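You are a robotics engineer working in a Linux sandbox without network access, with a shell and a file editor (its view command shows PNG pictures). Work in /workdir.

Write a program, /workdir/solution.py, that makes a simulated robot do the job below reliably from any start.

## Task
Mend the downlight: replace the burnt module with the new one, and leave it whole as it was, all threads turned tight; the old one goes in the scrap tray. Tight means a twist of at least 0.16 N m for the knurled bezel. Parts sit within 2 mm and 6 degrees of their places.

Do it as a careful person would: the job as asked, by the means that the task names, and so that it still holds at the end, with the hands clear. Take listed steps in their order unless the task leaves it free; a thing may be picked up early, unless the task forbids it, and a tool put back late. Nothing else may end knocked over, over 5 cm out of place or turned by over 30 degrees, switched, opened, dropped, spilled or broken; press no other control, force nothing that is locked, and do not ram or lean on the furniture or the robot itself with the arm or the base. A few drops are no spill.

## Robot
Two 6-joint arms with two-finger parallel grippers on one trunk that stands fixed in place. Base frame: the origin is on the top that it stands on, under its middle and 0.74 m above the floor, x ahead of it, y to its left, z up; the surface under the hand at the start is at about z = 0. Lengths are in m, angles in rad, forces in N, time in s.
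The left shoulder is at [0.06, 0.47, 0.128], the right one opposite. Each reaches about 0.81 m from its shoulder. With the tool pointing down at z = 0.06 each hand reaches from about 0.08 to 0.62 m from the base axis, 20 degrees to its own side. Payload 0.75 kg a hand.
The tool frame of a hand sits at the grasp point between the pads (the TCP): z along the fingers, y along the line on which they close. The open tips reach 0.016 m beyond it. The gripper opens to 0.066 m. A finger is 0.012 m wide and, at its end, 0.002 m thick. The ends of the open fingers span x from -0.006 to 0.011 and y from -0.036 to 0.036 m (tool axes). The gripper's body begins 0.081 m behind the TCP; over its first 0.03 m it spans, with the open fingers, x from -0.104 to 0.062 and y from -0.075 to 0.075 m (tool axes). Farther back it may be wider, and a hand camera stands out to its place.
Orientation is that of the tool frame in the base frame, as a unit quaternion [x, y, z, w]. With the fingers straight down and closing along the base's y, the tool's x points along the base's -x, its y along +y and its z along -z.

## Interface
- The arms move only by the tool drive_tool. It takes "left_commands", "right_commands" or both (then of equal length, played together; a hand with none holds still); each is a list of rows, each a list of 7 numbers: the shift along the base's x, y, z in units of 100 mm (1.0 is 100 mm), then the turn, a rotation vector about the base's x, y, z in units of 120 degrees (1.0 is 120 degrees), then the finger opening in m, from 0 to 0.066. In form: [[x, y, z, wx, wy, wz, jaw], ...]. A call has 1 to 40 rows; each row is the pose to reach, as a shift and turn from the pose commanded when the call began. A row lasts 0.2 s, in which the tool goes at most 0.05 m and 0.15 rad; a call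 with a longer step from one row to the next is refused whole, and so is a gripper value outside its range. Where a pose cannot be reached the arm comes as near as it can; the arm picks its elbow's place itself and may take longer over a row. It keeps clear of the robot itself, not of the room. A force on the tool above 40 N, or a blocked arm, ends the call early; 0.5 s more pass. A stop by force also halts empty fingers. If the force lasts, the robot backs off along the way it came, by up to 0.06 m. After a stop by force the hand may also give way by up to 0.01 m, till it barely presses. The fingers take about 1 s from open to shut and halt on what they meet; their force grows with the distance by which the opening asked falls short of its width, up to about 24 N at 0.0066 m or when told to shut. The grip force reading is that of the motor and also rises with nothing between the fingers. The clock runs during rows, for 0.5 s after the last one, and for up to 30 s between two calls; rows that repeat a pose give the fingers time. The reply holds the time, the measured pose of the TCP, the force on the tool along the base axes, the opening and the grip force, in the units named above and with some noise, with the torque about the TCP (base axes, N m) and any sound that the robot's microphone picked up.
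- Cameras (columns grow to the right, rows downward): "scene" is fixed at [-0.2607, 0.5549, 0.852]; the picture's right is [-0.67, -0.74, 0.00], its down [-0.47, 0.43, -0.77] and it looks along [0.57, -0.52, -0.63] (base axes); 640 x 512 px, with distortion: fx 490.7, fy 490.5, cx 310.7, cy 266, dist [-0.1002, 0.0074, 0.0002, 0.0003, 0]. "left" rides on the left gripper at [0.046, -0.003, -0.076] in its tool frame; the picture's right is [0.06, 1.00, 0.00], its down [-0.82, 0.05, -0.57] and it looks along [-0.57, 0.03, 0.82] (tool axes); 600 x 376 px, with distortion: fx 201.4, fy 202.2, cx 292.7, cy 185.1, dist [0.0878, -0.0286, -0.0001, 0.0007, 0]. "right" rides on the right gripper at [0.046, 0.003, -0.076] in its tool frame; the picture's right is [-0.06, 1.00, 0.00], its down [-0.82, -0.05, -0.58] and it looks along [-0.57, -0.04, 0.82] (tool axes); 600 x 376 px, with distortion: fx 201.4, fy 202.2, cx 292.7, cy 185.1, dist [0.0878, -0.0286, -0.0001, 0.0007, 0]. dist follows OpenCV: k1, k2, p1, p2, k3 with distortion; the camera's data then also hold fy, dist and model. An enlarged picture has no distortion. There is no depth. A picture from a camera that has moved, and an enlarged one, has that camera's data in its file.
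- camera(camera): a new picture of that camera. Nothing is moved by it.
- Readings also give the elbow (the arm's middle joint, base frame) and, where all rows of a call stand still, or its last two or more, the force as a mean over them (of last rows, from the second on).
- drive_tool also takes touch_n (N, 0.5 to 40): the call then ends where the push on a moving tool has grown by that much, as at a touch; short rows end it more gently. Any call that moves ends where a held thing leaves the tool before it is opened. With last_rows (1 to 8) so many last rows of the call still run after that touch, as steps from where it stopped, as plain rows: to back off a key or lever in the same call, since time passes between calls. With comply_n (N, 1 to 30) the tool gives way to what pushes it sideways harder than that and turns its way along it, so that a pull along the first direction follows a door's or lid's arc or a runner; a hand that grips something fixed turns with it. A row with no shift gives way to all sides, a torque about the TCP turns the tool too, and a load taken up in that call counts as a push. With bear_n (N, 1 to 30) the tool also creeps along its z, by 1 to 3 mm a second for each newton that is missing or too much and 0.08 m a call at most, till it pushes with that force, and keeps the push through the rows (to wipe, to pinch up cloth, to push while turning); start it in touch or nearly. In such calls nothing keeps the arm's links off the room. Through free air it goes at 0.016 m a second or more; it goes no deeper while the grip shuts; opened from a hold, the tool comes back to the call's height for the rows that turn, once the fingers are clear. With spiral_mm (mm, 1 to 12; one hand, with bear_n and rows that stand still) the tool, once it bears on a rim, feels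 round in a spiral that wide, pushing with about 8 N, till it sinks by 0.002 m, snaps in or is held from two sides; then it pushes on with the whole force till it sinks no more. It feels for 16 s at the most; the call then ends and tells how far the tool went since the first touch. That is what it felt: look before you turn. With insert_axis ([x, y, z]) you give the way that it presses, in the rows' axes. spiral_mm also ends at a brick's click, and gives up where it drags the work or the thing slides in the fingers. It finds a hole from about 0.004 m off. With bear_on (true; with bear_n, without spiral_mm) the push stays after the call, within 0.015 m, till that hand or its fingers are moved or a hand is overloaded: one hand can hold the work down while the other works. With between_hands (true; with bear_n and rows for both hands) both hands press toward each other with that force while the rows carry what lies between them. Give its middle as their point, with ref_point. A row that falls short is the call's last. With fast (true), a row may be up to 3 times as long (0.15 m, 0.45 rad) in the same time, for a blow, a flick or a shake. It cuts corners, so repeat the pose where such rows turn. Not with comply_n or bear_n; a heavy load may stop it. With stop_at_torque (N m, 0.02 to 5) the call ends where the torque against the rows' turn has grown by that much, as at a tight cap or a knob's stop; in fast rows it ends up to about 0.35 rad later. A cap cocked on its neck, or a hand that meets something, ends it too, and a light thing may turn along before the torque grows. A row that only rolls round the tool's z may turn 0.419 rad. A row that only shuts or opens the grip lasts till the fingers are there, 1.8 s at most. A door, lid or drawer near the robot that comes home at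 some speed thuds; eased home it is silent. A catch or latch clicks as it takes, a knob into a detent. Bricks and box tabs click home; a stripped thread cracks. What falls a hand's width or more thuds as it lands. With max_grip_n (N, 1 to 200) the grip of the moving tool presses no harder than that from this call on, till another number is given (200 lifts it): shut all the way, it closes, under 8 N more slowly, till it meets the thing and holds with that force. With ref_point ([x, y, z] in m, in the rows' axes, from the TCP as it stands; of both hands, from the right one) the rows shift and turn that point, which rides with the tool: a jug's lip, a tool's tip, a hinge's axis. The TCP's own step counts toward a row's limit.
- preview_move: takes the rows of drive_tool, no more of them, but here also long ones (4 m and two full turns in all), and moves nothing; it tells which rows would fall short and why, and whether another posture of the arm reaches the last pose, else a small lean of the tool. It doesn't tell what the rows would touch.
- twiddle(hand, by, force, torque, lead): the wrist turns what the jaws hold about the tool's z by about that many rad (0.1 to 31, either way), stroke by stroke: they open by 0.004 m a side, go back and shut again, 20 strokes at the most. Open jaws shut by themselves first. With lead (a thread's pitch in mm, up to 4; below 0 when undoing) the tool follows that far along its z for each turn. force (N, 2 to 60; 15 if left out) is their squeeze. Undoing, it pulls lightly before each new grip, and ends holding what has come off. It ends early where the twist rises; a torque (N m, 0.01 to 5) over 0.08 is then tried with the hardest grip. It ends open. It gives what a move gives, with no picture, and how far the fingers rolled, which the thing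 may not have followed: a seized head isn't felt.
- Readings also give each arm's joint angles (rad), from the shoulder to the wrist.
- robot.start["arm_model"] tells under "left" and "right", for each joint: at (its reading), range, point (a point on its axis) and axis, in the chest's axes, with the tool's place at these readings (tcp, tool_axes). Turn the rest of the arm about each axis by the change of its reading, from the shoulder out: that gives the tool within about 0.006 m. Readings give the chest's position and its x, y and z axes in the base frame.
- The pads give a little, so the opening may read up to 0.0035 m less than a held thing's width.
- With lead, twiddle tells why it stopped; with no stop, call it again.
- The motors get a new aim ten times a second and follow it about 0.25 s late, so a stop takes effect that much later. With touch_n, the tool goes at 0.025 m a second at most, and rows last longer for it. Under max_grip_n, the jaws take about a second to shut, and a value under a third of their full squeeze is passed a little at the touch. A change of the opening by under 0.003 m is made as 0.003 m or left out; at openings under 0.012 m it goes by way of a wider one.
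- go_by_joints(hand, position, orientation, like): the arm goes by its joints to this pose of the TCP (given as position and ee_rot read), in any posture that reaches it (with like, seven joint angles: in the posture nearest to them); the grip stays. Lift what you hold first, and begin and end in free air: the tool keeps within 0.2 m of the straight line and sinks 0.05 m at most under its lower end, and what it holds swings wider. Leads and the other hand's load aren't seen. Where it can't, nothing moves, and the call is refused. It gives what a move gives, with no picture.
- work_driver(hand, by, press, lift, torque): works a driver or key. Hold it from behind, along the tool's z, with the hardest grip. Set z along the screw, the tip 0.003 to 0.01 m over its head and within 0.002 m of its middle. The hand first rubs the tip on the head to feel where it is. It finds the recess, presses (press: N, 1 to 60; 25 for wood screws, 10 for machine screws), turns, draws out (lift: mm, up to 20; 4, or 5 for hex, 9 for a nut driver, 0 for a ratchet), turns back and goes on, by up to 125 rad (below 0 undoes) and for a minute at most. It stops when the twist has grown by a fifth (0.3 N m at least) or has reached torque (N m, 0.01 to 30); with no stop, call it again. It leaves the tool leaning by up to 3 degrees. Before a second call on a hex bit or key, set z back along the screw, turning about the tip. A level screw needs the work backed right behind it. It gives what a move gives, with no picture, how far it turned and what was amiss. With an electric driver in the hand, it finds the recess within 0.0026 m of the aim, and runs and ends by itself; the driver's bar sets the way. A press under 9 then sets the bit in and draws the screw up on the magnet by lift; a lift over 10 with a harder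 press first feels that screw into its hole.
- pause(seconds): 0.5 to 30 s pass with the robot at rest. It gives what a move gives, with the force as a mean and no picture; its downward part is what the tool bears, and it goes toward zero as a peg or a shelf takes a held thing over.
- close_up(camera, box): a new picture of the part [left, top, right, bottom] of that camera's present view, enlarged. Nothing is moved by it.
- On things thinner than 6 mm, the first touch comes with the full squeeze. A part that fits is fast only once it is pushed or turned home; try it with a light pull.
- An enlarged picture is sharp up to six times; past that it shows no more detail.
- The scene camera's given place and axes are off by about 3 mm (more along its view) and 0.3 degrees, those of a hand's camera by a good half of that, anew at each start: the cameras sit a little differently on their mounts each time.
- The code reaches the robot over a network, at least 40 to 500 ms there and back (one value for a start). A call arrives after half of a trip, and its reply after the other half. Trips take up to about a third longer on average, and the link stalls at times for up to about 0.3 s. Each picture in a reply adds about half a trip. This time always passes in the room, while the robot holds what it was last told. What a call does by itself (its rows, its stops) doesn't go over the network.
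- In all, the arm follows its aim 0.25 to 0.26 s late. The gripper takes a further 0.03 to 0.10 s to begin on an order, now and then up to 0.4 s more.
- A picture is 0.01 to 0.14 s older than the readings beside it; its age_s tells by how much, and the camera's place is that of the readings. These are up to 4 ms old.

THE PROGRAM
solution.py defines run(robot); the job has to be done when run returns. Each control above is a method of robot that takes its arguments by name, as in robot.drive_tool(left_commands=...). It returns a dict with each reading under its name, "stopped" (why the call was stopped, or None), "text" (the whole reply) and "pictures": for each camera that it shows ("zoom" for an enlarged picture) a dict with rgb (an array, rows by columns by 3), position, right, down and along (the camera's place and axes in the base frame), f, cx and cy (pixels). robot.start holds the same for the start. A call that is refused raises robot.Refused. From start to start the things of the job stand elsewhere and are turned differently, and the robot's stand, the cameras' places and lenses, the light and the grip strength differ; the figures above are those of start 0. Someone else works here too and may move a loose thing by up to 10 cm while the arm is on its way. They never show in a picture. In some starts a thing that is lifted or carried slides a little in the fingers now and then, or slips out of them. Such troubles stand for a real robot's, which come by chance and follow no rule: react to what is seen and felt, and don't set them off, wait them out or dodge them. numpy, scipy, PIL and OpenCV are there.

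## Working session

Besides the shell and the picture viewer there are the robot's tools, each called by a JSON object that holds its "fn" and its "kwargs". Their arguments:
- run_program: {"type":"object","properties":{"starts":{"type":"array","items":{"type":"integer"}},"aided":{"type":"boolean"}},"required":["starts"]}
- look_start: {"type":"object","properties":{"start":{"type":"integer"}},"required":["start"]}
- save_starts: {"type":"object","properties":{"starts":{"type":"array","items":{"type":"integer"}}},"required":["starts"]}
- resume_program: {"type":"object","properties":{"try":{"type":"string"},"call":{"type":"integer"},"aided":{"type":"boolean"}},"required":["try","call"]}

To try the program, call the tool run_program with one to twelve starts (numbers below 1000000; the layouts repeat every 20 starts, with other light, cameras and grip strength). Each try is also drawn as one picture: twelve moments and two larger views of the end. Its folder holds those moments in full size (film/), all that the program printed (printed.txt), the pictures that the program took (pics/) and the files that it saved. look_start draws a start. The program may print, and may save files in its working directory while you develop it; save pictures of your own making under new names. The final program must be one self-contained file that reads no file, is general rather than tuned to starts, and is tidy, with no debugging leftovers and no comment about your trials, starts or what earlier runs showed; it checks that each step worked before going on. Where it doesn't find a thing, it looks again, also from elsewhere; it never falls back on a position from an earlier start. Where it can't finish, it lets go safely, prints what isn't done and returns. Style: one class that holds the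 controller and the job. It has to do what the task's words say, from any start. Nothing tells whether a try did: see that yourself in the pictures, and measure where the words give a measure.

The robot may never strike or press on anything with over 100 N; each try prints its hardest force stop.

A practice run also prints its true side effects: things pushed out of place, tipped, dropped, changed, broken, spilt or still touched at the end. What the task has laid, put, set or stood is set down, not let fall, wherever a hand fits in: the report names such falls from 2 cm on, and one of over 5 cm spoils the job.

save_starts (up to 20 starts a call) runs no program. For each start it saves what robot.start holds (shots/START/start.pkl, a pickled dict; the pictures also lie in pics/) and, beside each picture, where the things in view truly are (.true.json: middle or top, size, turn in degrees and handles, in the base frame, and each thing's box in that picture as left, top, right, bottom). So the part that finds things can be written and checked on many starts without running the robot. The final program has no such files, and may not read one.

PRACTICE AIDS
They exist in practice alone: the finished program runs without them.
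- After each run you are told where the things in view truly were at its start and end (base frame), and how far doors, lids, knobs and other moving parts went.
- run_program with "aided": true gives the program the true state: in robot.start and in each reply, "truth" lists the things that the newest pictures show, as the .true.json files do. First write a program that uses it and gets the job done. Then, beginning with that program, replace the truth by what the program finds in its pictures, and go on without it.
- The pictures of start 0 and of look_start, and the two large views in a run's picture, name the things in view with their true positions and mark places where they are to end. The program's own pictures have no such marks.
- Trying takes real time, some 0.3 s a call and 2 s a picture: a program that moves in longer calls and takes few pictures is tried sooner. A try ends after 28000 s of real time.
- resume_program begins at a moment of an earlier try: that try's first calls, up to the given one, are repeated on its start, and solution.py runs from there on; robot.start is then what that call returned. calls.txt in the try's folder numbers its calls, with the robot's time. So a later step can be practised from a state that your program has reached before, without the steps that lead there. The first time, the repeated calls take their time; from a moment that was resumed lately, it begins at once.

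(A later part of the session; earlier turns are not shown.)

```bash
cd /workdir; cat src/d_job.py; cat src/dev.py; cat src/x7.py; cat lib.py; cat show.py; cat lg.sh
```

```text
    # ------------------------------------------------------------ getting ready

    def survey(self):
        """Find the things, and choose the arm that works at the lamp."""
        rough = self.find(LAMP)
        view = self.look("scene", rough[:3, 3] + 0.04 * UP, 0.1)
        found = fit(view, slide(view, rough, lamp_outline, 60), lamp_outline, (0.02, 0.02, 0.02, 1e-4, 1e-4, 0.15),
                    (20, 12, 6, 3))
        self.jig = frame(rough[:3, 3], UP * yaw_of(found.pose if found.share > 0.4 else rough))
        self.worker = self.arms["left" if rough[1, 3] > -0.025 else "right"]
        self.rest(self.other(self.worker))
        self.find(TRAY)
        self.find(NEW)

    def sight_jig(self, arm, rough):
        """Correct an arm's model by a look at the jig."""
        view = self.look(arm.side, self.jig[:3, 3] + 0.04 * UP, 0.09 if rough else 0.065)
        pose = slide(view, self.jig, lamp_outline, 70) if rough else self.jig
        found = fit(view, pose, lamp_outline, reaches=(20, 12, 6, 3, 3) if rough else (8, 4, 3))
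        if found.share < 0.5 or found.count < 100:
            return False
        return self.correct(arm, view, found, self.jig, [1e-4] * 3 + [1e-3] * 3) is not None

    def calibrate(self):
        """Learn the working arm's errors by looking at the jig from several sides."""
        arm, middle = self.worker, self.jig[:3, 3]
        bearing, sightings = self.bearing(arm, middle), 0
        for heading, lean, offset in 2 * [
                (0, 0.2, (-0.02, 0, 0.16)), (0, 0.3, (0, 0, 0.125)), (0.8, 0.4, (-0.05, -0.05, 0.14)),
                (-0.8, 0.4, (-0.05, 0.05, 0.14)), (-2, 0, (0, 0, 0.125)), (2, 0, (0, 0, 0.125)), (0, 0, (0, 0, 0.125))]:
            margin = 0 if sightings else 0.01
            self.travel(arm, tool_pose(place(frame(middle + margin * UP, UP * bearing), offset), bearing + heading, lean))
            if (sightings and self.sight_jig(arm, rough=False)) or self.sight_jig(arm, rough=True):
                sightings += 1
            if sightings >= 6 and heading == lean == 0:
                return
        raise RuntimeError("the hand's camera does not make out the jig")

    # ------------------------------------------------------------ taking and setting down

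    def free_spot(self, arm, relay):
        """A bare place on the bench near the lamp; for a relay, one that both arms reach."""
        spots, middle = grid((0.13, 0.4), (-0.35, 0.35), 0.01), self.jig[:3, 3]
        cluttered = coverage(self.look("scene"), spots, "not green", np.vstack([ring(0.02, 0), ring(0.05, 0)]))
        cost = apart(spots, middle) + 0.3 * cluttered
        limits = [apart(spots, middle) - 0.13, middle[0] - 0.02 - spots[:, 0], apart(spots, np.zeros(3)) - 0.17]
        limits += [apart(spots, pose[:3, 3]) - thing.radius - 0.07 for thing, pose in self.loose.values()]
        for user in self.arms.values() if relay else [arm]:
            limits += [REACH - 0.02 - apart(spots, user.shoulder), apart(spots, user.shoulder) - 0.24]
        if not relay:
            cost += 0.5 * np.maximum(0, REACH - apart(spots, self.other(arm).shoulder))
        return spots[(cost - 30 * np.minimum(0, limits).sum(0)).argmin()]

    def pin_turn(self, pose):
        """The least turn that brings a module's holes in line with the pins."""
        return wrap(yaw_of(self.jig) + np.pi / 2 - yaw_of(pose), np.pi)

    def best_heading(self, arm, part, view, pose):
        """The way to face when taking a part: with room for the fingers, and easy to seat from."""
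        point, bearing = pose[:3, 3], self.bearing(arm, pose[:3, 3])
        headings = bearing + np.linspace(-1.9, 1.9, 39)
        cost = 0.1 * (headings - bearing) ** 2
        cost += 30 * np.maximum(0, apart(point, arm.shoulder) - REACH + 0.02 - 0.06 * np.cos(headings - bearing))
        if part is NEW and arm is self.worker:
            cost += 0.5 * wrap(headings + self.pin_turn(pose) - self.bearing(arm, self.jig[:3, 3]), np.pi) ** 2
        fingers = patch([0.005, 0.012], part.radius + np.array([0.009, 0.014, 0.019]), 0.005)
        for k, heading in enumerate(headings):
            room = place(frame(turn=UP * heading), fingers)
            cost[k] += 4 * max(0, coverage(view, point[None], "pale blue red", room)[0] - 0.05)
        return headings[cost.argmin()]

    def approach(self, arm, part):
        """Hover over a part on the bench, following it if it has been moved; gives its pose and the way to face."""
        pose = self.loose[part.name][1]
        heading = self.bearing(arm, pose[:3, 3])
        for attempt in range(6):
            point = pose[:3, 3] * (1, 1, 0)
            if apart(point, arm.shoulder) > REACH + 0.04:
                raise RuntimeError(f"the {part.name} is out of reach")
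            self.hop(arm, tool_pose(point + UP * max(0.072, part.height + 0.022), heading, LEAN))
            view, found = self.inspect(arm, part, pose, 0.022)
            pose = found and self.correct(arm, view, found, on_bench(found.pose), (1, 1, 4e-4, 4e-3, 4e-3, 1))
            if pose is None:
                del self.loose[part.name]
                pose = self.find(part, (arm.side, "scene"))
                continue
            self.loose[part.name] = part, pose
            better = self.best_heading(arm, part, view, found.pose) if attempt < 3 else heading
            if apart(pose[:3, 3], point) < 0.012 and abs(better - heading) < 0.35:
                return on_bench(pose), better
            heading = better
        raise RuntimeError(f"the {part.name} cannot be made out from close by")

    def grasp(self, arm, part, pose, heading):
        """Come down round a part and shut the fingers on it."""
        goal = tool_pose(place(pose, UP * part.hold), heading, LEAN)
        self.travel(arm, shifted(goal, UP * (part.height - part.hold + 0.012)))
        if self.creep(arm, goal, 0.007) > 0.003:
            raise RuntimeError(f"the fingers meet something on their way to the {part.name}")
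        self.settle(arm, goal, 0.001)
        self.grip(arm, 0)
        if not self.holds(arm, part):
            raise RuntimeError(f"the fingers missed the {part.name}")
        arm.part, arm.held = part, inv(self.hand(arm)) @ pose

    def take_from_bench(self, arm, part):
        arm.jaw = min(OPEN, 2 * part.radius + 0.017)
        self.grasp(arm, part, *self.approach(arm, part))
        del self.loose[part.name]
        self.check_hold(arm)
        self.rise(arm, 0.02)

    def take_from_lamp(self, arm, part):
        middle = self.jig[:3, 3]
        arm.jaw, bearing = OPEN, self.bearing(arm, middle)
        for turn in 0, 0.5:
            self.hop(arm, tool_pose(middle + UP * (part.seat + part.height + 0.022), bearing + turn, LEAN))
            seen = self.on_lamp(arm, part)
            if seen is not None:
                break
        else:
            self.stack.remove(part)
            raise RuntimeError(f"the {part.name} is not on the lamp")
        self.grasp(arm, part, self.jig @ seen, bearing + turn)
        self.stack.remove(part)
        start = self.hand(arm)
        if self.creep(arm, shifted(start, UP * (part.entry + 0.006 - seen[2, 3]))) > 0.004:
            self.creep(arm, start)
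            self.stack.append(part)
            self.let_go(arm)
            raise RuntimeError(f"the {part.name} does not come off the lamp")

    def carrying(self, arm, point, heading=None):
        """The tool pose that has the held part upright with its foot at a point, facing as it does or another way.

        The working arm keeps the new module's holes in line with the pins."""
        pose = on_bench(self.hand(arm) @ arm.held)
        if heading is not None:
            pose = pose @ frame(turn=UP * (heading - heading_of(pose @ inv(arm.held))))
        turn = self.pin_turn(pose) if arm.part is NEW and arm is self.worker else 0
        return frame(point, UP * (yaw_of(pose) + turn)) @ inv(arm.held)

    def carry_to(self, arm, point):
        """Carry the held part to a point, and right it there if it has turned in the fingers."""
        for _ in range(3):
            self.hop(arm, self.carrying(arm, point, self.bearing(arm, point)))
            self.check_hold(arm)
            if norm(self.miss(arm, self.carrying(arm, point))[1]) < 0.04:
                return
            self.rise(arm, 0.008)

    def let_go(self, arm):
        """Open the fingers and rise clear of what they held."""
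        part, arm.part = arm.part, None
        if arm.jaw == 0:
            self.grip(arm, min(OPEN, 2 * part.radius + 0.014) if part else OPEN)
        part = part or BEZEL
        self.creep(arm, shifted(self.hand(arm), UP * (part.height - part.hold + 0.008)), 0.008)
        self.rise(arm, 0.016)

    def set_down(self, arm, point):
        """Lower the held part on to a level surface and let it go."""
        self.carry_to(arm, point + 0.014 * UP)
        if self.creep(arm, self.carrying(arm, point - UP * (0 if arm is self.worker else 0.003))) > 0.012:
            raise RuntimeError(f"something is in the way of the {arm.part.name}")
        self.loose[arm.part.name] = arm.part, on_bench(self.hand(arm) @ arm.held)
        self.let_go(arm)

    def scrap(self, arm):
        """Lay the held module in the tray."""
        for _ in range(4):
            tray = self.loose[TRAY.name][1]
            self.carry_to(arm, tray[:3, 3] + 0.06 * UP)
            if apart(self.find(TRAY, (arm.side, "scene"))[:3, 3], tray[:3, 3]) < 0.015:
                self.set_down(arm, self.loose[TRAY.name][1][:3, 3] + 0.004 * UP)
                if not self.inspect(arm, BURNT, self.loose[BURNT.name][1])[1]:
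                    raise RuntimeError("the burnt module is not seen in the tray")
                return
        raise RuntimeError("the scrap tray is not found under the hand")

    def seat(self, arm):
        """Put the held part in its place on the lamp."""
        part, middle = arm.part, self.jig[:3, 3]
        for offset in (0, 0, 0), (0, 0, 0), *ring(0.001, 0, 4):
            self.carry_to(arm, middle + UP * (part.entry + 0.018))
            entry = self.carrying(arm, middle + offset + UP * (part.entry + 0.003))
            self.creep(arm, entry)
            self.settle(arm, entry, 0.0006)
            if self.creep(arm, shifted(entry, UP * (part.seat - part.entry - 0.003)), 0.003) < 0.0022:
                break
            self.creep(arm, shifted(entry, UP * 0.005))
            self.rise(arm, 0.015)
            self.check_hold(arm)
        else:
            raise RuntimeError(f"the {part.name} does not go home")
        self.stack.append(part)
        self.let_go(arm)
        seen = self.on_lamp(arm, part)
        if (seen is None or norm(seen[:2, 3]) > 0.0016 or abs(seen[2, 3] - part.seat) > 0.0013 or tilt_of(seen) > 0.05
                or (part is NEW and abs(self.pin_turn(self.jig @ seen)) > 0.08)):
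            raise RuntimeError(f"the {part.name} does not sit right")

    def bring(self, part, goal):
        """Take a part to the bench, the tray or the lamp, by way of the other arm if need be."""
        for _ in range(4):
            arm = taker = self.worker
            if goal == "tray":
                tray = self.loose[TRAY.name][1][:3, 3]
                taker = min(self.arms.values(), key=lambda arm: apart(tray, arm.shoulder))
            holder = next((arm for arm in self.arms.values() if arm.part), None)
            if holder:
                arm = holder
            elif part in self.stack:
                self.rest(self.other(arm))
                self.take_from_lamp(arm, part)
            else:
                pose = self.loose[part.name][1] if part.name in self.loose else self.find(part)
                if goal == "bench":
                    return
                arm = taker if apart(pose[:3, 3], taker.shoulder) < REACH else self.other(taker)
                self.rest(self.other(arm))
                self.take_from_bench(arm, part)
            if goal != "bench" and arm is taker:
                return self.seat(arm) if goal == "lamp" else self.scrap(arm)
            self.set_down(arm, self.free_spot(arm, relay=goal != "bench"))
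        raise RuntimeError(f"the {part.name} does not get to the {goal}")

    # ------------------------------------------------------------ the thread

    def clasp(self, arm, height, roll):
        """Take the bezel on the lamp with the hand upright and its last joint at an angle."""
        point = self.jig[:3, 3] + UP * (height + BEZEL.hold)
        bearing, arm.jaw = self.bearing(arm, point), OPEN
        goal = tool_pose(point, bearing - roll)
        if norm(self.miss(arm, goal)[0]) > 0.008:
            self.hop(arm, tool_pose(point + 0.04 * UP, bearing))
            self.roll(arm, roll - arm.q[5])
            self.travel(arm, shifted(goal, 0.03 * UP))
            self.creep(arm, goal, 0.007)
        else:
            self.roll(arm, roll - arm.q[5])
        self.settle(arm, goal, 0.001)
        self.grip(arm, 0)
        if not self.holds(arm, BEZEL):
            raise RuntimeError("the fingers missed the bezel")

    def unclasp(self, arm, guess):
        """Open the hand, turn it to the front and measure the height of the bezel."""
        self.grip(arm, OPEN)
        for roll in 0, 0.8, -0.8:
            self.roll(arm, roll - arm.q[5])
            seen = self.on_lamp(arm, BEZEL, guess)
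            if seen is not None:
                return seen[2, 3]
        raise RuntimeError("the bezel is not seen on the lamp")

    def unscrew(self):
        """Turn the bezel out until it stops rising."""
        arm, height = self.worker, TIGHT_HEIGHT
        for _ in range(8):
            self.clasp(arm, height, ROLL_LIMIT)
            self.roll(arm, -2 * ROLL_LIMIT, 0.2)
            before, height = height, self.unclasp(arm, height + 0.001)
            if height > BEZEL.seat - 0.001 and height - before < 0.0009:
                self.let_go(arm)
                return
        raise RuntimeError("the bezel does not come loose")

    def snug(self, arm, wanted):
        """Turn on in small steps until the twist is as wanted or the fingers slip; gives the twist reached."""
        start, twists = self.hand(arm), [0, 0]
        while len(twists) < 16 and np.mean(twists[-2:]) < wanted and arm.q[5] < ROLL_LIMIT + 0.1:
            self.roll(arm, 0.05)
            if norm(self.miss(arm, start)[0][:2]) > 0.002:
                break
            twists.append(self.twist(arm))
        return np.convolve(twists, [0.5, 0.5]).max()

    def tighten(self):
        """Turn the bezel in until it is down and the twist has grown well beyond that of the running thread."""
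        arm, height, running, wanted = self.worker, BEZEL.seat, [], 1.5 * TIGHT_TWIST
        for _ in range(9):
            self.clasp(arm, height, -ROLL_LIMIT)
            growth = 0
            if self.roll(arm, 2 * ROLL_LIMIT, 0.2, stop_at_torque=0.1):
                idle = np.median(running or [0.1])
                growth = self.snug(arm, idle + wanted) - idle
            else:
                running.append(self.twist(arm))
            height = self.unclasp(arm, max(TIGHT_HEIGHT, height - 0.001))
            if growth >= wanted:
                self.let_go(arm)
                if height > TIGHT_HEIGHT + 0.001:
                    raise RuntimeError("the bezel jams before it is down")
                print(f"The bezel is down and holds a twist of over {growth:.2f} N m.")
                return
            if growth > TIGHT_TWIST / 2:
                wanted = max(TIGHT_TWIST, wanted - 0.03)
        raise RuntimeError("the bezel does not get tight")

    # ------------------------------------------------------------ the job

    def recover(self):
        """Get the hands back into free air after a mishap."""
        self.ask("pause", seconds=1)
        for arm in self.arms.values():
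            if arm.part and self.holds(arm, arm.part):
                self.rise(arm, 0.015)
                continue
            if arm.part:  # it may have fallen on to the lamp, so it is looked for there first
                self.stack.append(arm.part)
            if arm.jaw == 0 or self.hand(arm)[2, 3] < 0.11:
                self.let_go(arm)

    def attempt(self, name, step, tries=6):
        for k in range(tries):
            try:
                if k:
                    self.recover()
                step()
                return True
            except (RuntimeError, ValueError, cv2.error) as trouble:
                print(f"Trying to {name}: {trouble}.")
        return False

    def withdraw(self):
        """Put down whatever is still held, and take the hands away."""
        for arm in self.arms.values():
            if arm.part:
                self.set_down(arm, self.free_spot(arm, relay=False))
            elif arm.jaw == 0:
                self.let_go(arm)
            self.rest(arm)

    def mend(self):
        steps = [("find the things", self.survey),
                 ("calibrate the arm", self.calibrate),
                 ("unscrew the bezel", self.unscrew),
                 ("take off the bezel", partial(self.bring, BEZEL, "bench")),
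                 ("take off the lens and the reflector", partial(self.bring, LENS, "bench")),
                 ("scrap the burnt module", partial(self.bring, BURNT, "tray")),
                 ("fit the new module", partial(self.bring, NEW, "lamp")),
                 ("put back the reflector and the lens", partial(self.bring, LENS, "lamp")),
                 ("put back the bezel", partial(self.bring, BEZEL, "lamp")),
                 ("tighten the bezel", self.tighten)]
        while steps and self.attempt(*steps[0]):
            steps.pop(0)
        self.attempt("take the hands away", self.withdraw)
        print("Not done: " + "; ".join(name for name, _ in steps) + "." if steps else "The downlight is mended.")

import pickle
from PIL import Image
np.set_printoptions(precision=2, suppress=True, linewidth=170)
PARTS={p.name:p for p in (LAMP,TRAY,BEZEL,LENS,BURNT,NEW)}
LOG=open('log.txt','w'); _print=print
def print(*a,**k):
    _print(*a,**k)
    if 'file' not in k: _print(*a,file=LOG,flush=True)
class Dev(Mender):
    def __init__(s, robot, load=None):
        s.log=[]; s.views=[]; s.n=0; s.depth=0
        if load:
            d=pickle.loads(__import__('base64').b64decode(load)); s.__dict__.update(d); s.robot=robot; s.state=dict(robot.start); s.depth=0
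            s.stack=[PARTS[n] for n in s.stack]; s.loose={n:(PARTS[n],p) for n,p in s.loose.items()}
            for a in s.arms.values(): a.part=a.part and PARTS[a.part]
            for k,l in s.lenses.items(): l['rgb']=np.zeros(l['rgb'],np.uint8)
            s.ask('pause',seconds=.5)
        else: super().__init__(robot)
    def p(s,*a): print(f'{s.n:3d} {s.state.get("clock",0):5.0f}'+'  '*s.depth,*a,file=LOG,flush=True)
    def ask(s, control, **a):
        r=super().ask(control, **a); s.n+=1
        s.log.append((control,a,{k:v for k,v in r.items() if k not in('pictures','text')}))
        x=[l for l in r['text'].split('\n') if l and not l.startswith(('left','right','chest','clock')) and control in('drive_tool','pause')]
        if x: s.p('>>',x)
        return r
    def mark(s,name):
        import copy
        d={k:v for k,v in s.__dict__.items() if k not in('robot','state','log','views','stack','loose','arms','worker')}
        d['arms']={k:SimpleNamespace(**{**vars(a),'part':a.part and a.part.name}) for k,a in s.arms.items()}; d['worker']=s.worker and d['arms'][s.worker.side]
        d['stack']=[p.name for p in s.stack]; d['loose']={n:p for n,(_,p) in s.loose.items()}
        d['lenses']={k:{**l,'rgb':np.shape(l['rgb'])} for k,l in s.lenses.items()}
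        open(f'mark_{name}.txt','w').write(__import__('base64').b64encode(pickle.dumps(d)).decode()); s.p('MARK',name,'call',s.n)
    def look(s,camera,centre=None,radius=0.):
        v=super().look(camera,centre,radius); s.views.append(dict(n=s.n,tag=camera,pic={k:x for k,x in v.lens.items() if k!='rgb'},pose=v.pose,jig=s.jig)); return v
    def inspect(s,arm,part,guess,margin=.014):
        v,f=super().inspect(arm,part,guess,margin); s.views[-1].update(part=part.name,guess=guess,found=f and f.pose)
        s.p('inspect',part.name,None if not f else f'share {f.share:.2f} n {f.count} at {(f.pose[:3,3]-s.jig[:3,3])*1e3} tilt {np.degrees(f.pose[:2,2])} yaw {np.degrees(yaw_of(f.pose)):.1f} d {(f.pose-guess)[:3,3]*1e3}'); return v,f
    def correct(s,arm,view,found,known,leeway):
        h=s.hand(arm); r=super().correct(arm,view,found,known,leeway); s.p('correct',r is not None,f'share {found.share:.2f} n {found.count}',twist_of(inv(h)@s.hand(arm))*1e3); return r
    def spy(s,thing,cameras):
        r=super().spy(thing,cameras); s.p('spy',thing.name,cameras,None if r is None else (r[:2,3]*1e3,round(np.degrees(yaw_of(r))))); return r
    def nudge(s,arm,shift,turn):
        super().nudge(arm,shift,turn); s.say(arm,'. %5.1f'%(shift[2]*1e3),s.tip(arm))
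    def attempt(s,name,step,tries=6):
        r=super().attempt(name,step,tries); s.k=getattr(s,'k',0)+1; s.mark(f's{s.k}'); return r
    def grip(s,arm,o): super().grip(arm,o); s.say(arm,'grip')
    def roll(s,arm,angle,pace=.4,**o): r=super().roll(arm,angle,pace,**o); s.say(arm,'roll %.2f'%angle); return r
    def travel(s,arm,goal,height=None): super().travel(arm,goal,height); s.say(arm,'travel err %s'%((s.hand(arm)-goal)[:3,3]*1e3).round(1))
    def say(s,arm,t='',point=PADS):
        T=s.hand(arm); h=arm.side; P=T@arm.held if arm.part else T
        s.p(t,h[0],((place(T,point)-(0 if s.jig is None else s.jig[:3,3]))*1e3).round(1),'tilt',np.degrees(P[:2,2]).round(1),'q6 %.2f'%arm.q[5],'F',s.state[h+'_contact_force'],'M',s.state[h+'_ft_torque'],'w',s.state[h+'_grip_width'])
    def save(s): pickle.dump(s.log,open('log.pkl','wb')); pickle.dump(s.views,open('views.pkl','wb'))
def traced(name):
    def f(s,*a,**k):
        s.p(name.upper(),*[getattr(x,'name',None) or getattr(x,'side',None) or (x if isinstance(x,(str,float)) else x*1e3 if np.shape(x)==(3,) else '') for x in a]); s.depth+=1
        try: return getattr(Mender,name)(s,*a,**k)
        finally: s.depth-=1
    setattr(Dev,name,f)
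for n_ in 'survey calibrate approach grasp take_from_bench take_from_lamp let_go set_down scrap seat bring recover clasp unscrew tighten snug withdraw find rest settle creep'.split(): traced(n_)
def run(robot):
    s=Dev(robot)
    try: s.mend()
    finally: s.save()
import pickle,sys,glob,json
exec(open('/workdir/src/a_geom.py').read()); exec(open('/workdir/src/b_vision.py').read())
from PIL import Image, ImageDraw
np.set_printoptions(precision=2, suppress=True, linewidth=170)
def load(run):
    d=glob.glob(f'/workdir/runs/{run}*')[0]; V=pickle.load(open(d+'/views.pkl','rb'))
    if 'rgb' not in V[0]['pic']:
        fs=sorted(glob.glob(d+'/pics/*.png'),key=lambda f:int(f.split('/')[-1].split('_')[0]))[-len(V):]
        for v,f in zip(V,fs): v['file']=f
    return V
def vw(v):
    return make_view(v['pic'] if 'rgb' in v['pic'] else {**v['pic'],'rgb':np.array(Image.open(v['file']).convert('RGB'))},v['pose'])
def overlay(view,pose,outline,reach=3,sc=2,im=None):
    im=im or Image.fromarray(np.clip(view.image,0,255).astype(np.uint8)).resize(tuple(sc*np.array(view.light.shape[::-1])),Image.BICUBIC); d=ImageDraw.Draw(im)
    seen=inv(view.pose)@pose
    pts,pix,nor,w=match_edges(view,seen,outline,reach); p0=project(view.lens,place(seen,pts)) if len(pts) else []
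    for a,b,ww in zip(p0,pix,w):
        a=(a+.5)*sc; ok=ww>.3 and norm(a/sc-.5-b)<1.2
        d.ellipse([a[0]-1.5,a[1]-1.5,a[0]+1.5,a[1]+1.5],fill=(0,255,255) if ok else (255,0,255) if ww>.3 else (255,0,0))
    return im
def montage(ims,out,cols=3,sc=.5):
    w=int(max(i.width for i in ims)*sc);h=int(max(i.height for i in ims)*sc)
    M=Image.new('RGB',(w*cols,h*((len(ims)+cols-1)//cols)))
    for k,i in enumerate(ims): M.paste(i.resize((int(i.width*sc),int(i.height*sc)),Image.LANCZOS),((k%cols)*w,(k//cols)*h))
    M.save(out)
def ortho(view,centre,z,half=.03,res=1e-4):
    g=np.arange(-half,half,res); X,Y=np.meshgrid(g,-g)
    P=np.stack([X+centre[0],Y+centre[1],X*0+z],-1)
    return sample(view.image,project(view.lens,place(inv(view.pose),P)))
from scipy.optimize import least_squares
def bundle(views,poses,make,P,free,rounds=(6,4,3,3),sp=(.001,)*3+(.01,)*3,tag=''):
    """make(P)->outline; P dict in mm"""
    P=dict(P); X=np.zeros((len(views),6)); sp=np.array(sp)
    for i,(v,p) in enumerate(zip(views,poses)):
        X[i]=twist_of(inv(p)@fit(v,p,make(P),sp*3,reaches=(14,8,5)).pose)
    for reach in rounds:
        obs=[]
        for i,(v,p) in enumerate(zip(views,poses)):
            seen=inv(v.pose)@p@frame(X[i,:3],X[i,3:]); eye=inv(seen)[:3,3]; O=make(P)(eye)
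            D={k:make({**P,k:P[k]+1e-4})(eye) for k in free}
            for j,e in enumerate(O):
                pts,pix,nor,w=match_edges(v,seen,lambda _:[e],reach)
                if not len(pts): continue
                idx=[norm(e[0][0]-q,axis=1).argmin() for q in pts]
                d=np.stack([(D[k][j][0][0][idx]-pts)/1e-4 if len(D[k][j][0][0])==len(e[0][0]) else 0*pts for k in free],-1)
                obs.append((i,j,pts,pix,nor,w,d))
        def res(x,split=False):
            dp=x[:len(free)]; Y=x[len(free):].reshape(-1,6)*sp; R=[]
            for i,j,pts,pix,nor,w,d in obs:
                seen=inv(views[i].pose)@poses[i]@frame(Y[i,:3],Y[i,3:])
                R.append(((project(views[i].lens,place(seen,pts+d@dp))-pix)*nor).sum(1)*(1 if split else np.sqrt(w)))
            return R if split else np.concatenate(R+[.3*x[len(free):],dp*.3])
        x=least_squares(res,np.r_[np.zeros(len(free)),(X/sp).ravel()],loss='cauchy',f_scale=.5).x
        for k,d in zip(free,x): P[k]+=d
        X=x[len(free):].reshape(-1,6)*sp
    R=res(x,True); print(tag,{k:round(float(P[k]),2) for k in free})
    for j in sorted({o[1] for o in obs}):
        r=np.concatenate([r for r,o in zip(R,obs) if o[1]==j]); w=np.concatenate([o[5] for o in obs if o[1]==j]); g=(np.abs(r)<1.2)&(w>.3)
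        print('  edge',j,'n',len(r),'good %.2f rms %.2f mean %.2f'%(g.mean(),np.sqrt((r[g]**2).mean()),r[g].mean()))
    print(X*1e3)
    return P,[p@frame(x[:3],x[3:]) for p,x in zip(poses,X)]
from lib import *
run=sys.argv[1]; ns=[int(x) for x in sys.argv[4:]]
V=[v for v in load(run) if v['n'] in ns]; ims=[]
for v in V:
    im=Image.open(v['file']).convert('RGB'); ImageDraw.Draw(im).text((3,3),f"{v['n']} {v['tag']}",fill=(255,0,255)); ims.append(im)
montage(ims,'mine/show.png',int(sys.argv[2]),float(sys.argv[3]))
#!/bin/bash
# lg.sh run from to
awk -v a=$2 -v b=$3 '{n=$1+0; if($1 ~ /^[0-9]+$/) cur=n; if(cur>=a && cur<=b) print}' /workdir/runs/$1*/log.txt | sed 's/  */ /g; s/\[ /[/g; s/array//g' | cut -c1-${4:-150}
```

View /workdir/start0/pics/000_scene.png

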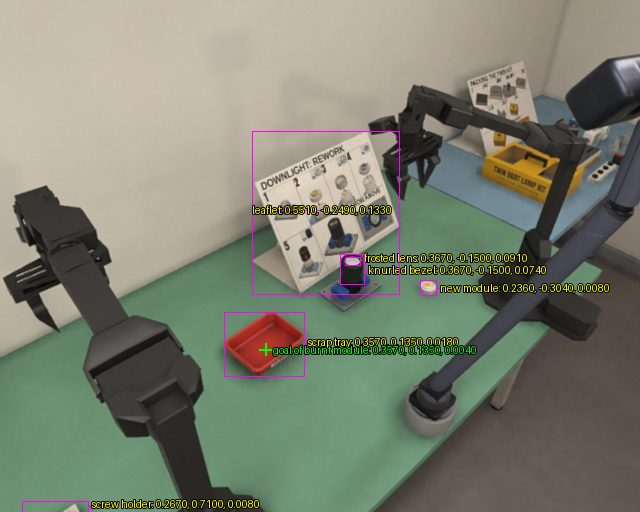

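```bash
cd /workdir; ls runs | tail -50; ls runs/028_*45*; cat runs/028_*45*/printed.txt; cat shots/0/pics/*scene.true.json | head -80
```

```text
015_start17
015_start2
015_start5
016_start0
017_start0
018_start0
019_start0
020_start0
021_start0
022_start0
023_start0
024_start0
025_start20
025_start21
026_start22
026_start23
026_start24
026_start25
026_start26
026_start27
026_start28
026_start29
026_start30
026_start31
026_start32
026_start33
027_start30
027_start31
027_start32
027_start33
027_start34
027_start35
027_start36
027_start37
027_start38
027_start39
027_start40
027_start41
028_start42
028_start43
028_start44
028_start45
028_start46
028_start47
028_start48
028_start49
028_start50
028_start51
028_start52
028_start53
calls.txt
film
film.png
log.pkl
log.txt
mark_s1.txt
mark_s10.txt
mark_s2.txt
mark_s3.txt
mark_s4.txt
mark_s5.txt
mark_s6.txt
mark_s7.txt
mark_s8.txt
mark_s9.txt
pics
printed.txt
solution.py
views.pkl
Trying to put back the bezel: the bezel is not in the hand as it should be.
Trying to put back the bezel: the bezel is not in the hand as it should be.
Trying to put back the bezel: the bezel is not in the hand as it should be.
Trying to put back the bezel: the bezel is not in the hand as it should be.
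Trying to put back the bezel: the bezel is not in the hand as it should be.
Trying to put back the bezel: the bezel is not in the hand as it should be.
Trying to take the hands away: the bezel is not in the hand as it should be.
Trying to take the hands away: the bezel is not in the hand as it should be.
Trying to take the hands away: the bezel is not in the hand as it should be.
Trying to take the hands away: the bezel is not in the hand as it should be.
Trying to take the hands away: the bezel is not in the hand as it should be.
Trying to take the hands away: the bezel is not in the hand as it should be.
Not done: put back the bezel; tighten the bezel.
{"time_s": 0.0, "things": [{"name": "new module", "centre": [0.236, -0.304, 0.008], "size": [0.041, 0.041, 0.015], "yaw": 68.0, "tilt": 0, "foot_top_z": [0.0, 0.015], "box": [420, 280, 436, 295]}, {"name": "frosted lens", "centre": [0.367, -0.15, 0.091], "size": [0.045, 0.045, 0.013], "yaw": -90.0, "tilt": 0, "foot_top_z": [0.084, 0.097], "box": [345, 257, 360, 265]}, {"name": "knurled bezel", "centre": [0.367, -0.15, 0.074], "size": [0.057, 0.057, 0.052], "yaw": -90.0, "tilt": 0, "foot_top_z": [0.049, 0.1], "box": [340, 254, 364, 284]}, {"name": "scrap tray", "top": [0.357, 0.135, 0.004], "size": [0.118, 0.088], "yaw": -87.0}, {"name": "leaflet", "centre": [0.551, -0.249, 0.133], "size": [0.42, 0.193, 0.265], "yaw": -87.0, "tilt": 0, "foot_top_z": [0.0, 0.265], "box": [252, 131, 399, 294]}, {"name": "screw holder", "centre": [0.267, 0.71, 0.008], "size": [0.19, 0.04, 0.016], "yaw": -90.0, "tilt": 0, "foot_top_z": [0.0, 0.016], "box": [22, 501, 88, 541]}, {"name": "scrap tray", "centre": [0.357, 0.135, 0.018], "size": [0.15, 0.12, 0.035], "yaw": -87.0, "tilt": 0, "foot_top_z": [0.0, 0.035], "box": [224, 312, 304, 376]}]}
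```

```bash
cd /workdir; for r in 026_start25 027_start30 028_start45 028_start46 028_start49; do echo == $r; grep -n -B4 -A2 -m1 -E ">>|not in the hand" runs/$r/log.txt | sed 's/  */ /g; s/\[ /[/g' | cut -c1-220; done
```

```text
== 026_start25
191-142 181 . 4.0 r [0.4 -1.3 70.7] tilt [0.3 0.4] q6 0.01 F [3.4, 4.4, -0.5] M [-0.04, 0.06, 0.04] w 0.0396
192-143 182 . 3.3 r [-0.3 -0.7 73.8] tilt [0.5 0.6] q6 0.01 F [-0.6, -0.9, -2.4] M [0.03, -0.01, 0.04] w 0.0396
193-144 182 SET_DOWN right [250. 20. 0.]
194-145 183 travel err [-1.4 0. 1. ] r [-0.8 0.9 92.8] tilt [0. 0.7] q6 0.02 F [0.5, 0.6, -2.6] M [0.06, -0.02, -0.02] w 0.0396
195:146 186 >> ['stopped in row 8 (right hand): the held thing left the tool; the commanded pose is now the measured one']
196-Trying to scrap the burnt module: stopped in row 8 (right hand): the held thing left the tool; the commanded pose is now the measured one.
197-146 186 RECOVER
== 027_start30
== 028_start45
372-264 365 travel err [0.3 -1.6 0.7] r [-128.3 -34.9 79.9] tilt [0.2 0. ] q6 -0.01 F [-0.1, -0.2, -2.9] M [0.0, -0.02, 0.08] w 0.0557
373-265 368 travel err [3.1 -4.5 -1.5] r [1.6 -6. 140. ] tilt [0.2 0.8] q6 -0.02 F [-0.6, -2.5, -0.8] M [0.01, -0.03, 0.0] w 0.0557
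374-266 368 inspect bezel None
375-267 368 inspect bezel None
376:Trying to put back the bezel: the bezel is not in the hand as it should be.
377-267 368 RECOVER
378-269 372 travel err [-0.8 -0.5 -0.5] r [1.4 -6.4 154.8] tilt [0.2 1. ] q6 -0.02 F [-0.1, -0.1, -2.1] M [0.02, -0.01, -0.02] w 0.0557
== 028_start46
115- 88 145 . 4.0 r [0. 0.6 101.1] tilt [0.2 0.2] q6 0.02 F [-0.9, -0.3, -2.9] M [-0.01, 0.01, 0.03] w 0.0561
116- 89 146 . 1.9 r [-0.2 -0.2 103. ] tilt [0.2 0.2] q6 0.02 F [0.1, 1.0, -3.6] M [0.02, -0.02, 0.02] w 0.0561
117- 90 146 SET_DOWN right [170. -130. 0.]
118- 91 148 travel err [0.1 0.3 -0.2] r [0.2 -1.3 137. ] tilt [0.2 0.2] q6 0.02 F [0.2, 0.4, -2.8] M [0.07, -0.01, 0.0] w 0.0561
119: 92 150 >> ['stopped in row 6 (right hand): the held thing left the tool; the commanded pose is now the measured one']
120-Trying to take off the bezel: stopped in row 6 (right hand): the held thing left the tool; the commanded pose is now the measured one.
121- 92 150 RECOVER
== 028_start49
114- 90 136 . 4.0 r [0.6 -0.9 97.8] tilt [0.1 0.4] q6 0.01 F [-1.1, -0.9, -2.4] M [0.02, -0.03, -0.02] w 0.0553
115- 91 137 . 4.0 r [1.2 -0.3 103.3] tilt [0.1 0.4] q6 0.01 F [0.6, 0.0, -2.0] M [0.02, 0.0, 0.02] w 0.0553
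116- 92 137 SET_DOWN right [290. -170. 0.]
117- 93 138 travel err [-0.7 0.7 0.4] r [0.7 -0.1 136.8] tilt [0.2 0.4] q6 0.01 F [0.6, 0.2, -2.7] M [-0.09, 0.01, 0.02] w 0.0553
118: 94 141 >> ['stopped in row 9 (right hand): the held thing left the tool; the commanded pose is now the measured one']
119-Trying to take off the bezel: stopped in row 9 (right hand): the held thing left the tool; the commanded pose is now the measured one.
120- 94 141 RECOVER
```

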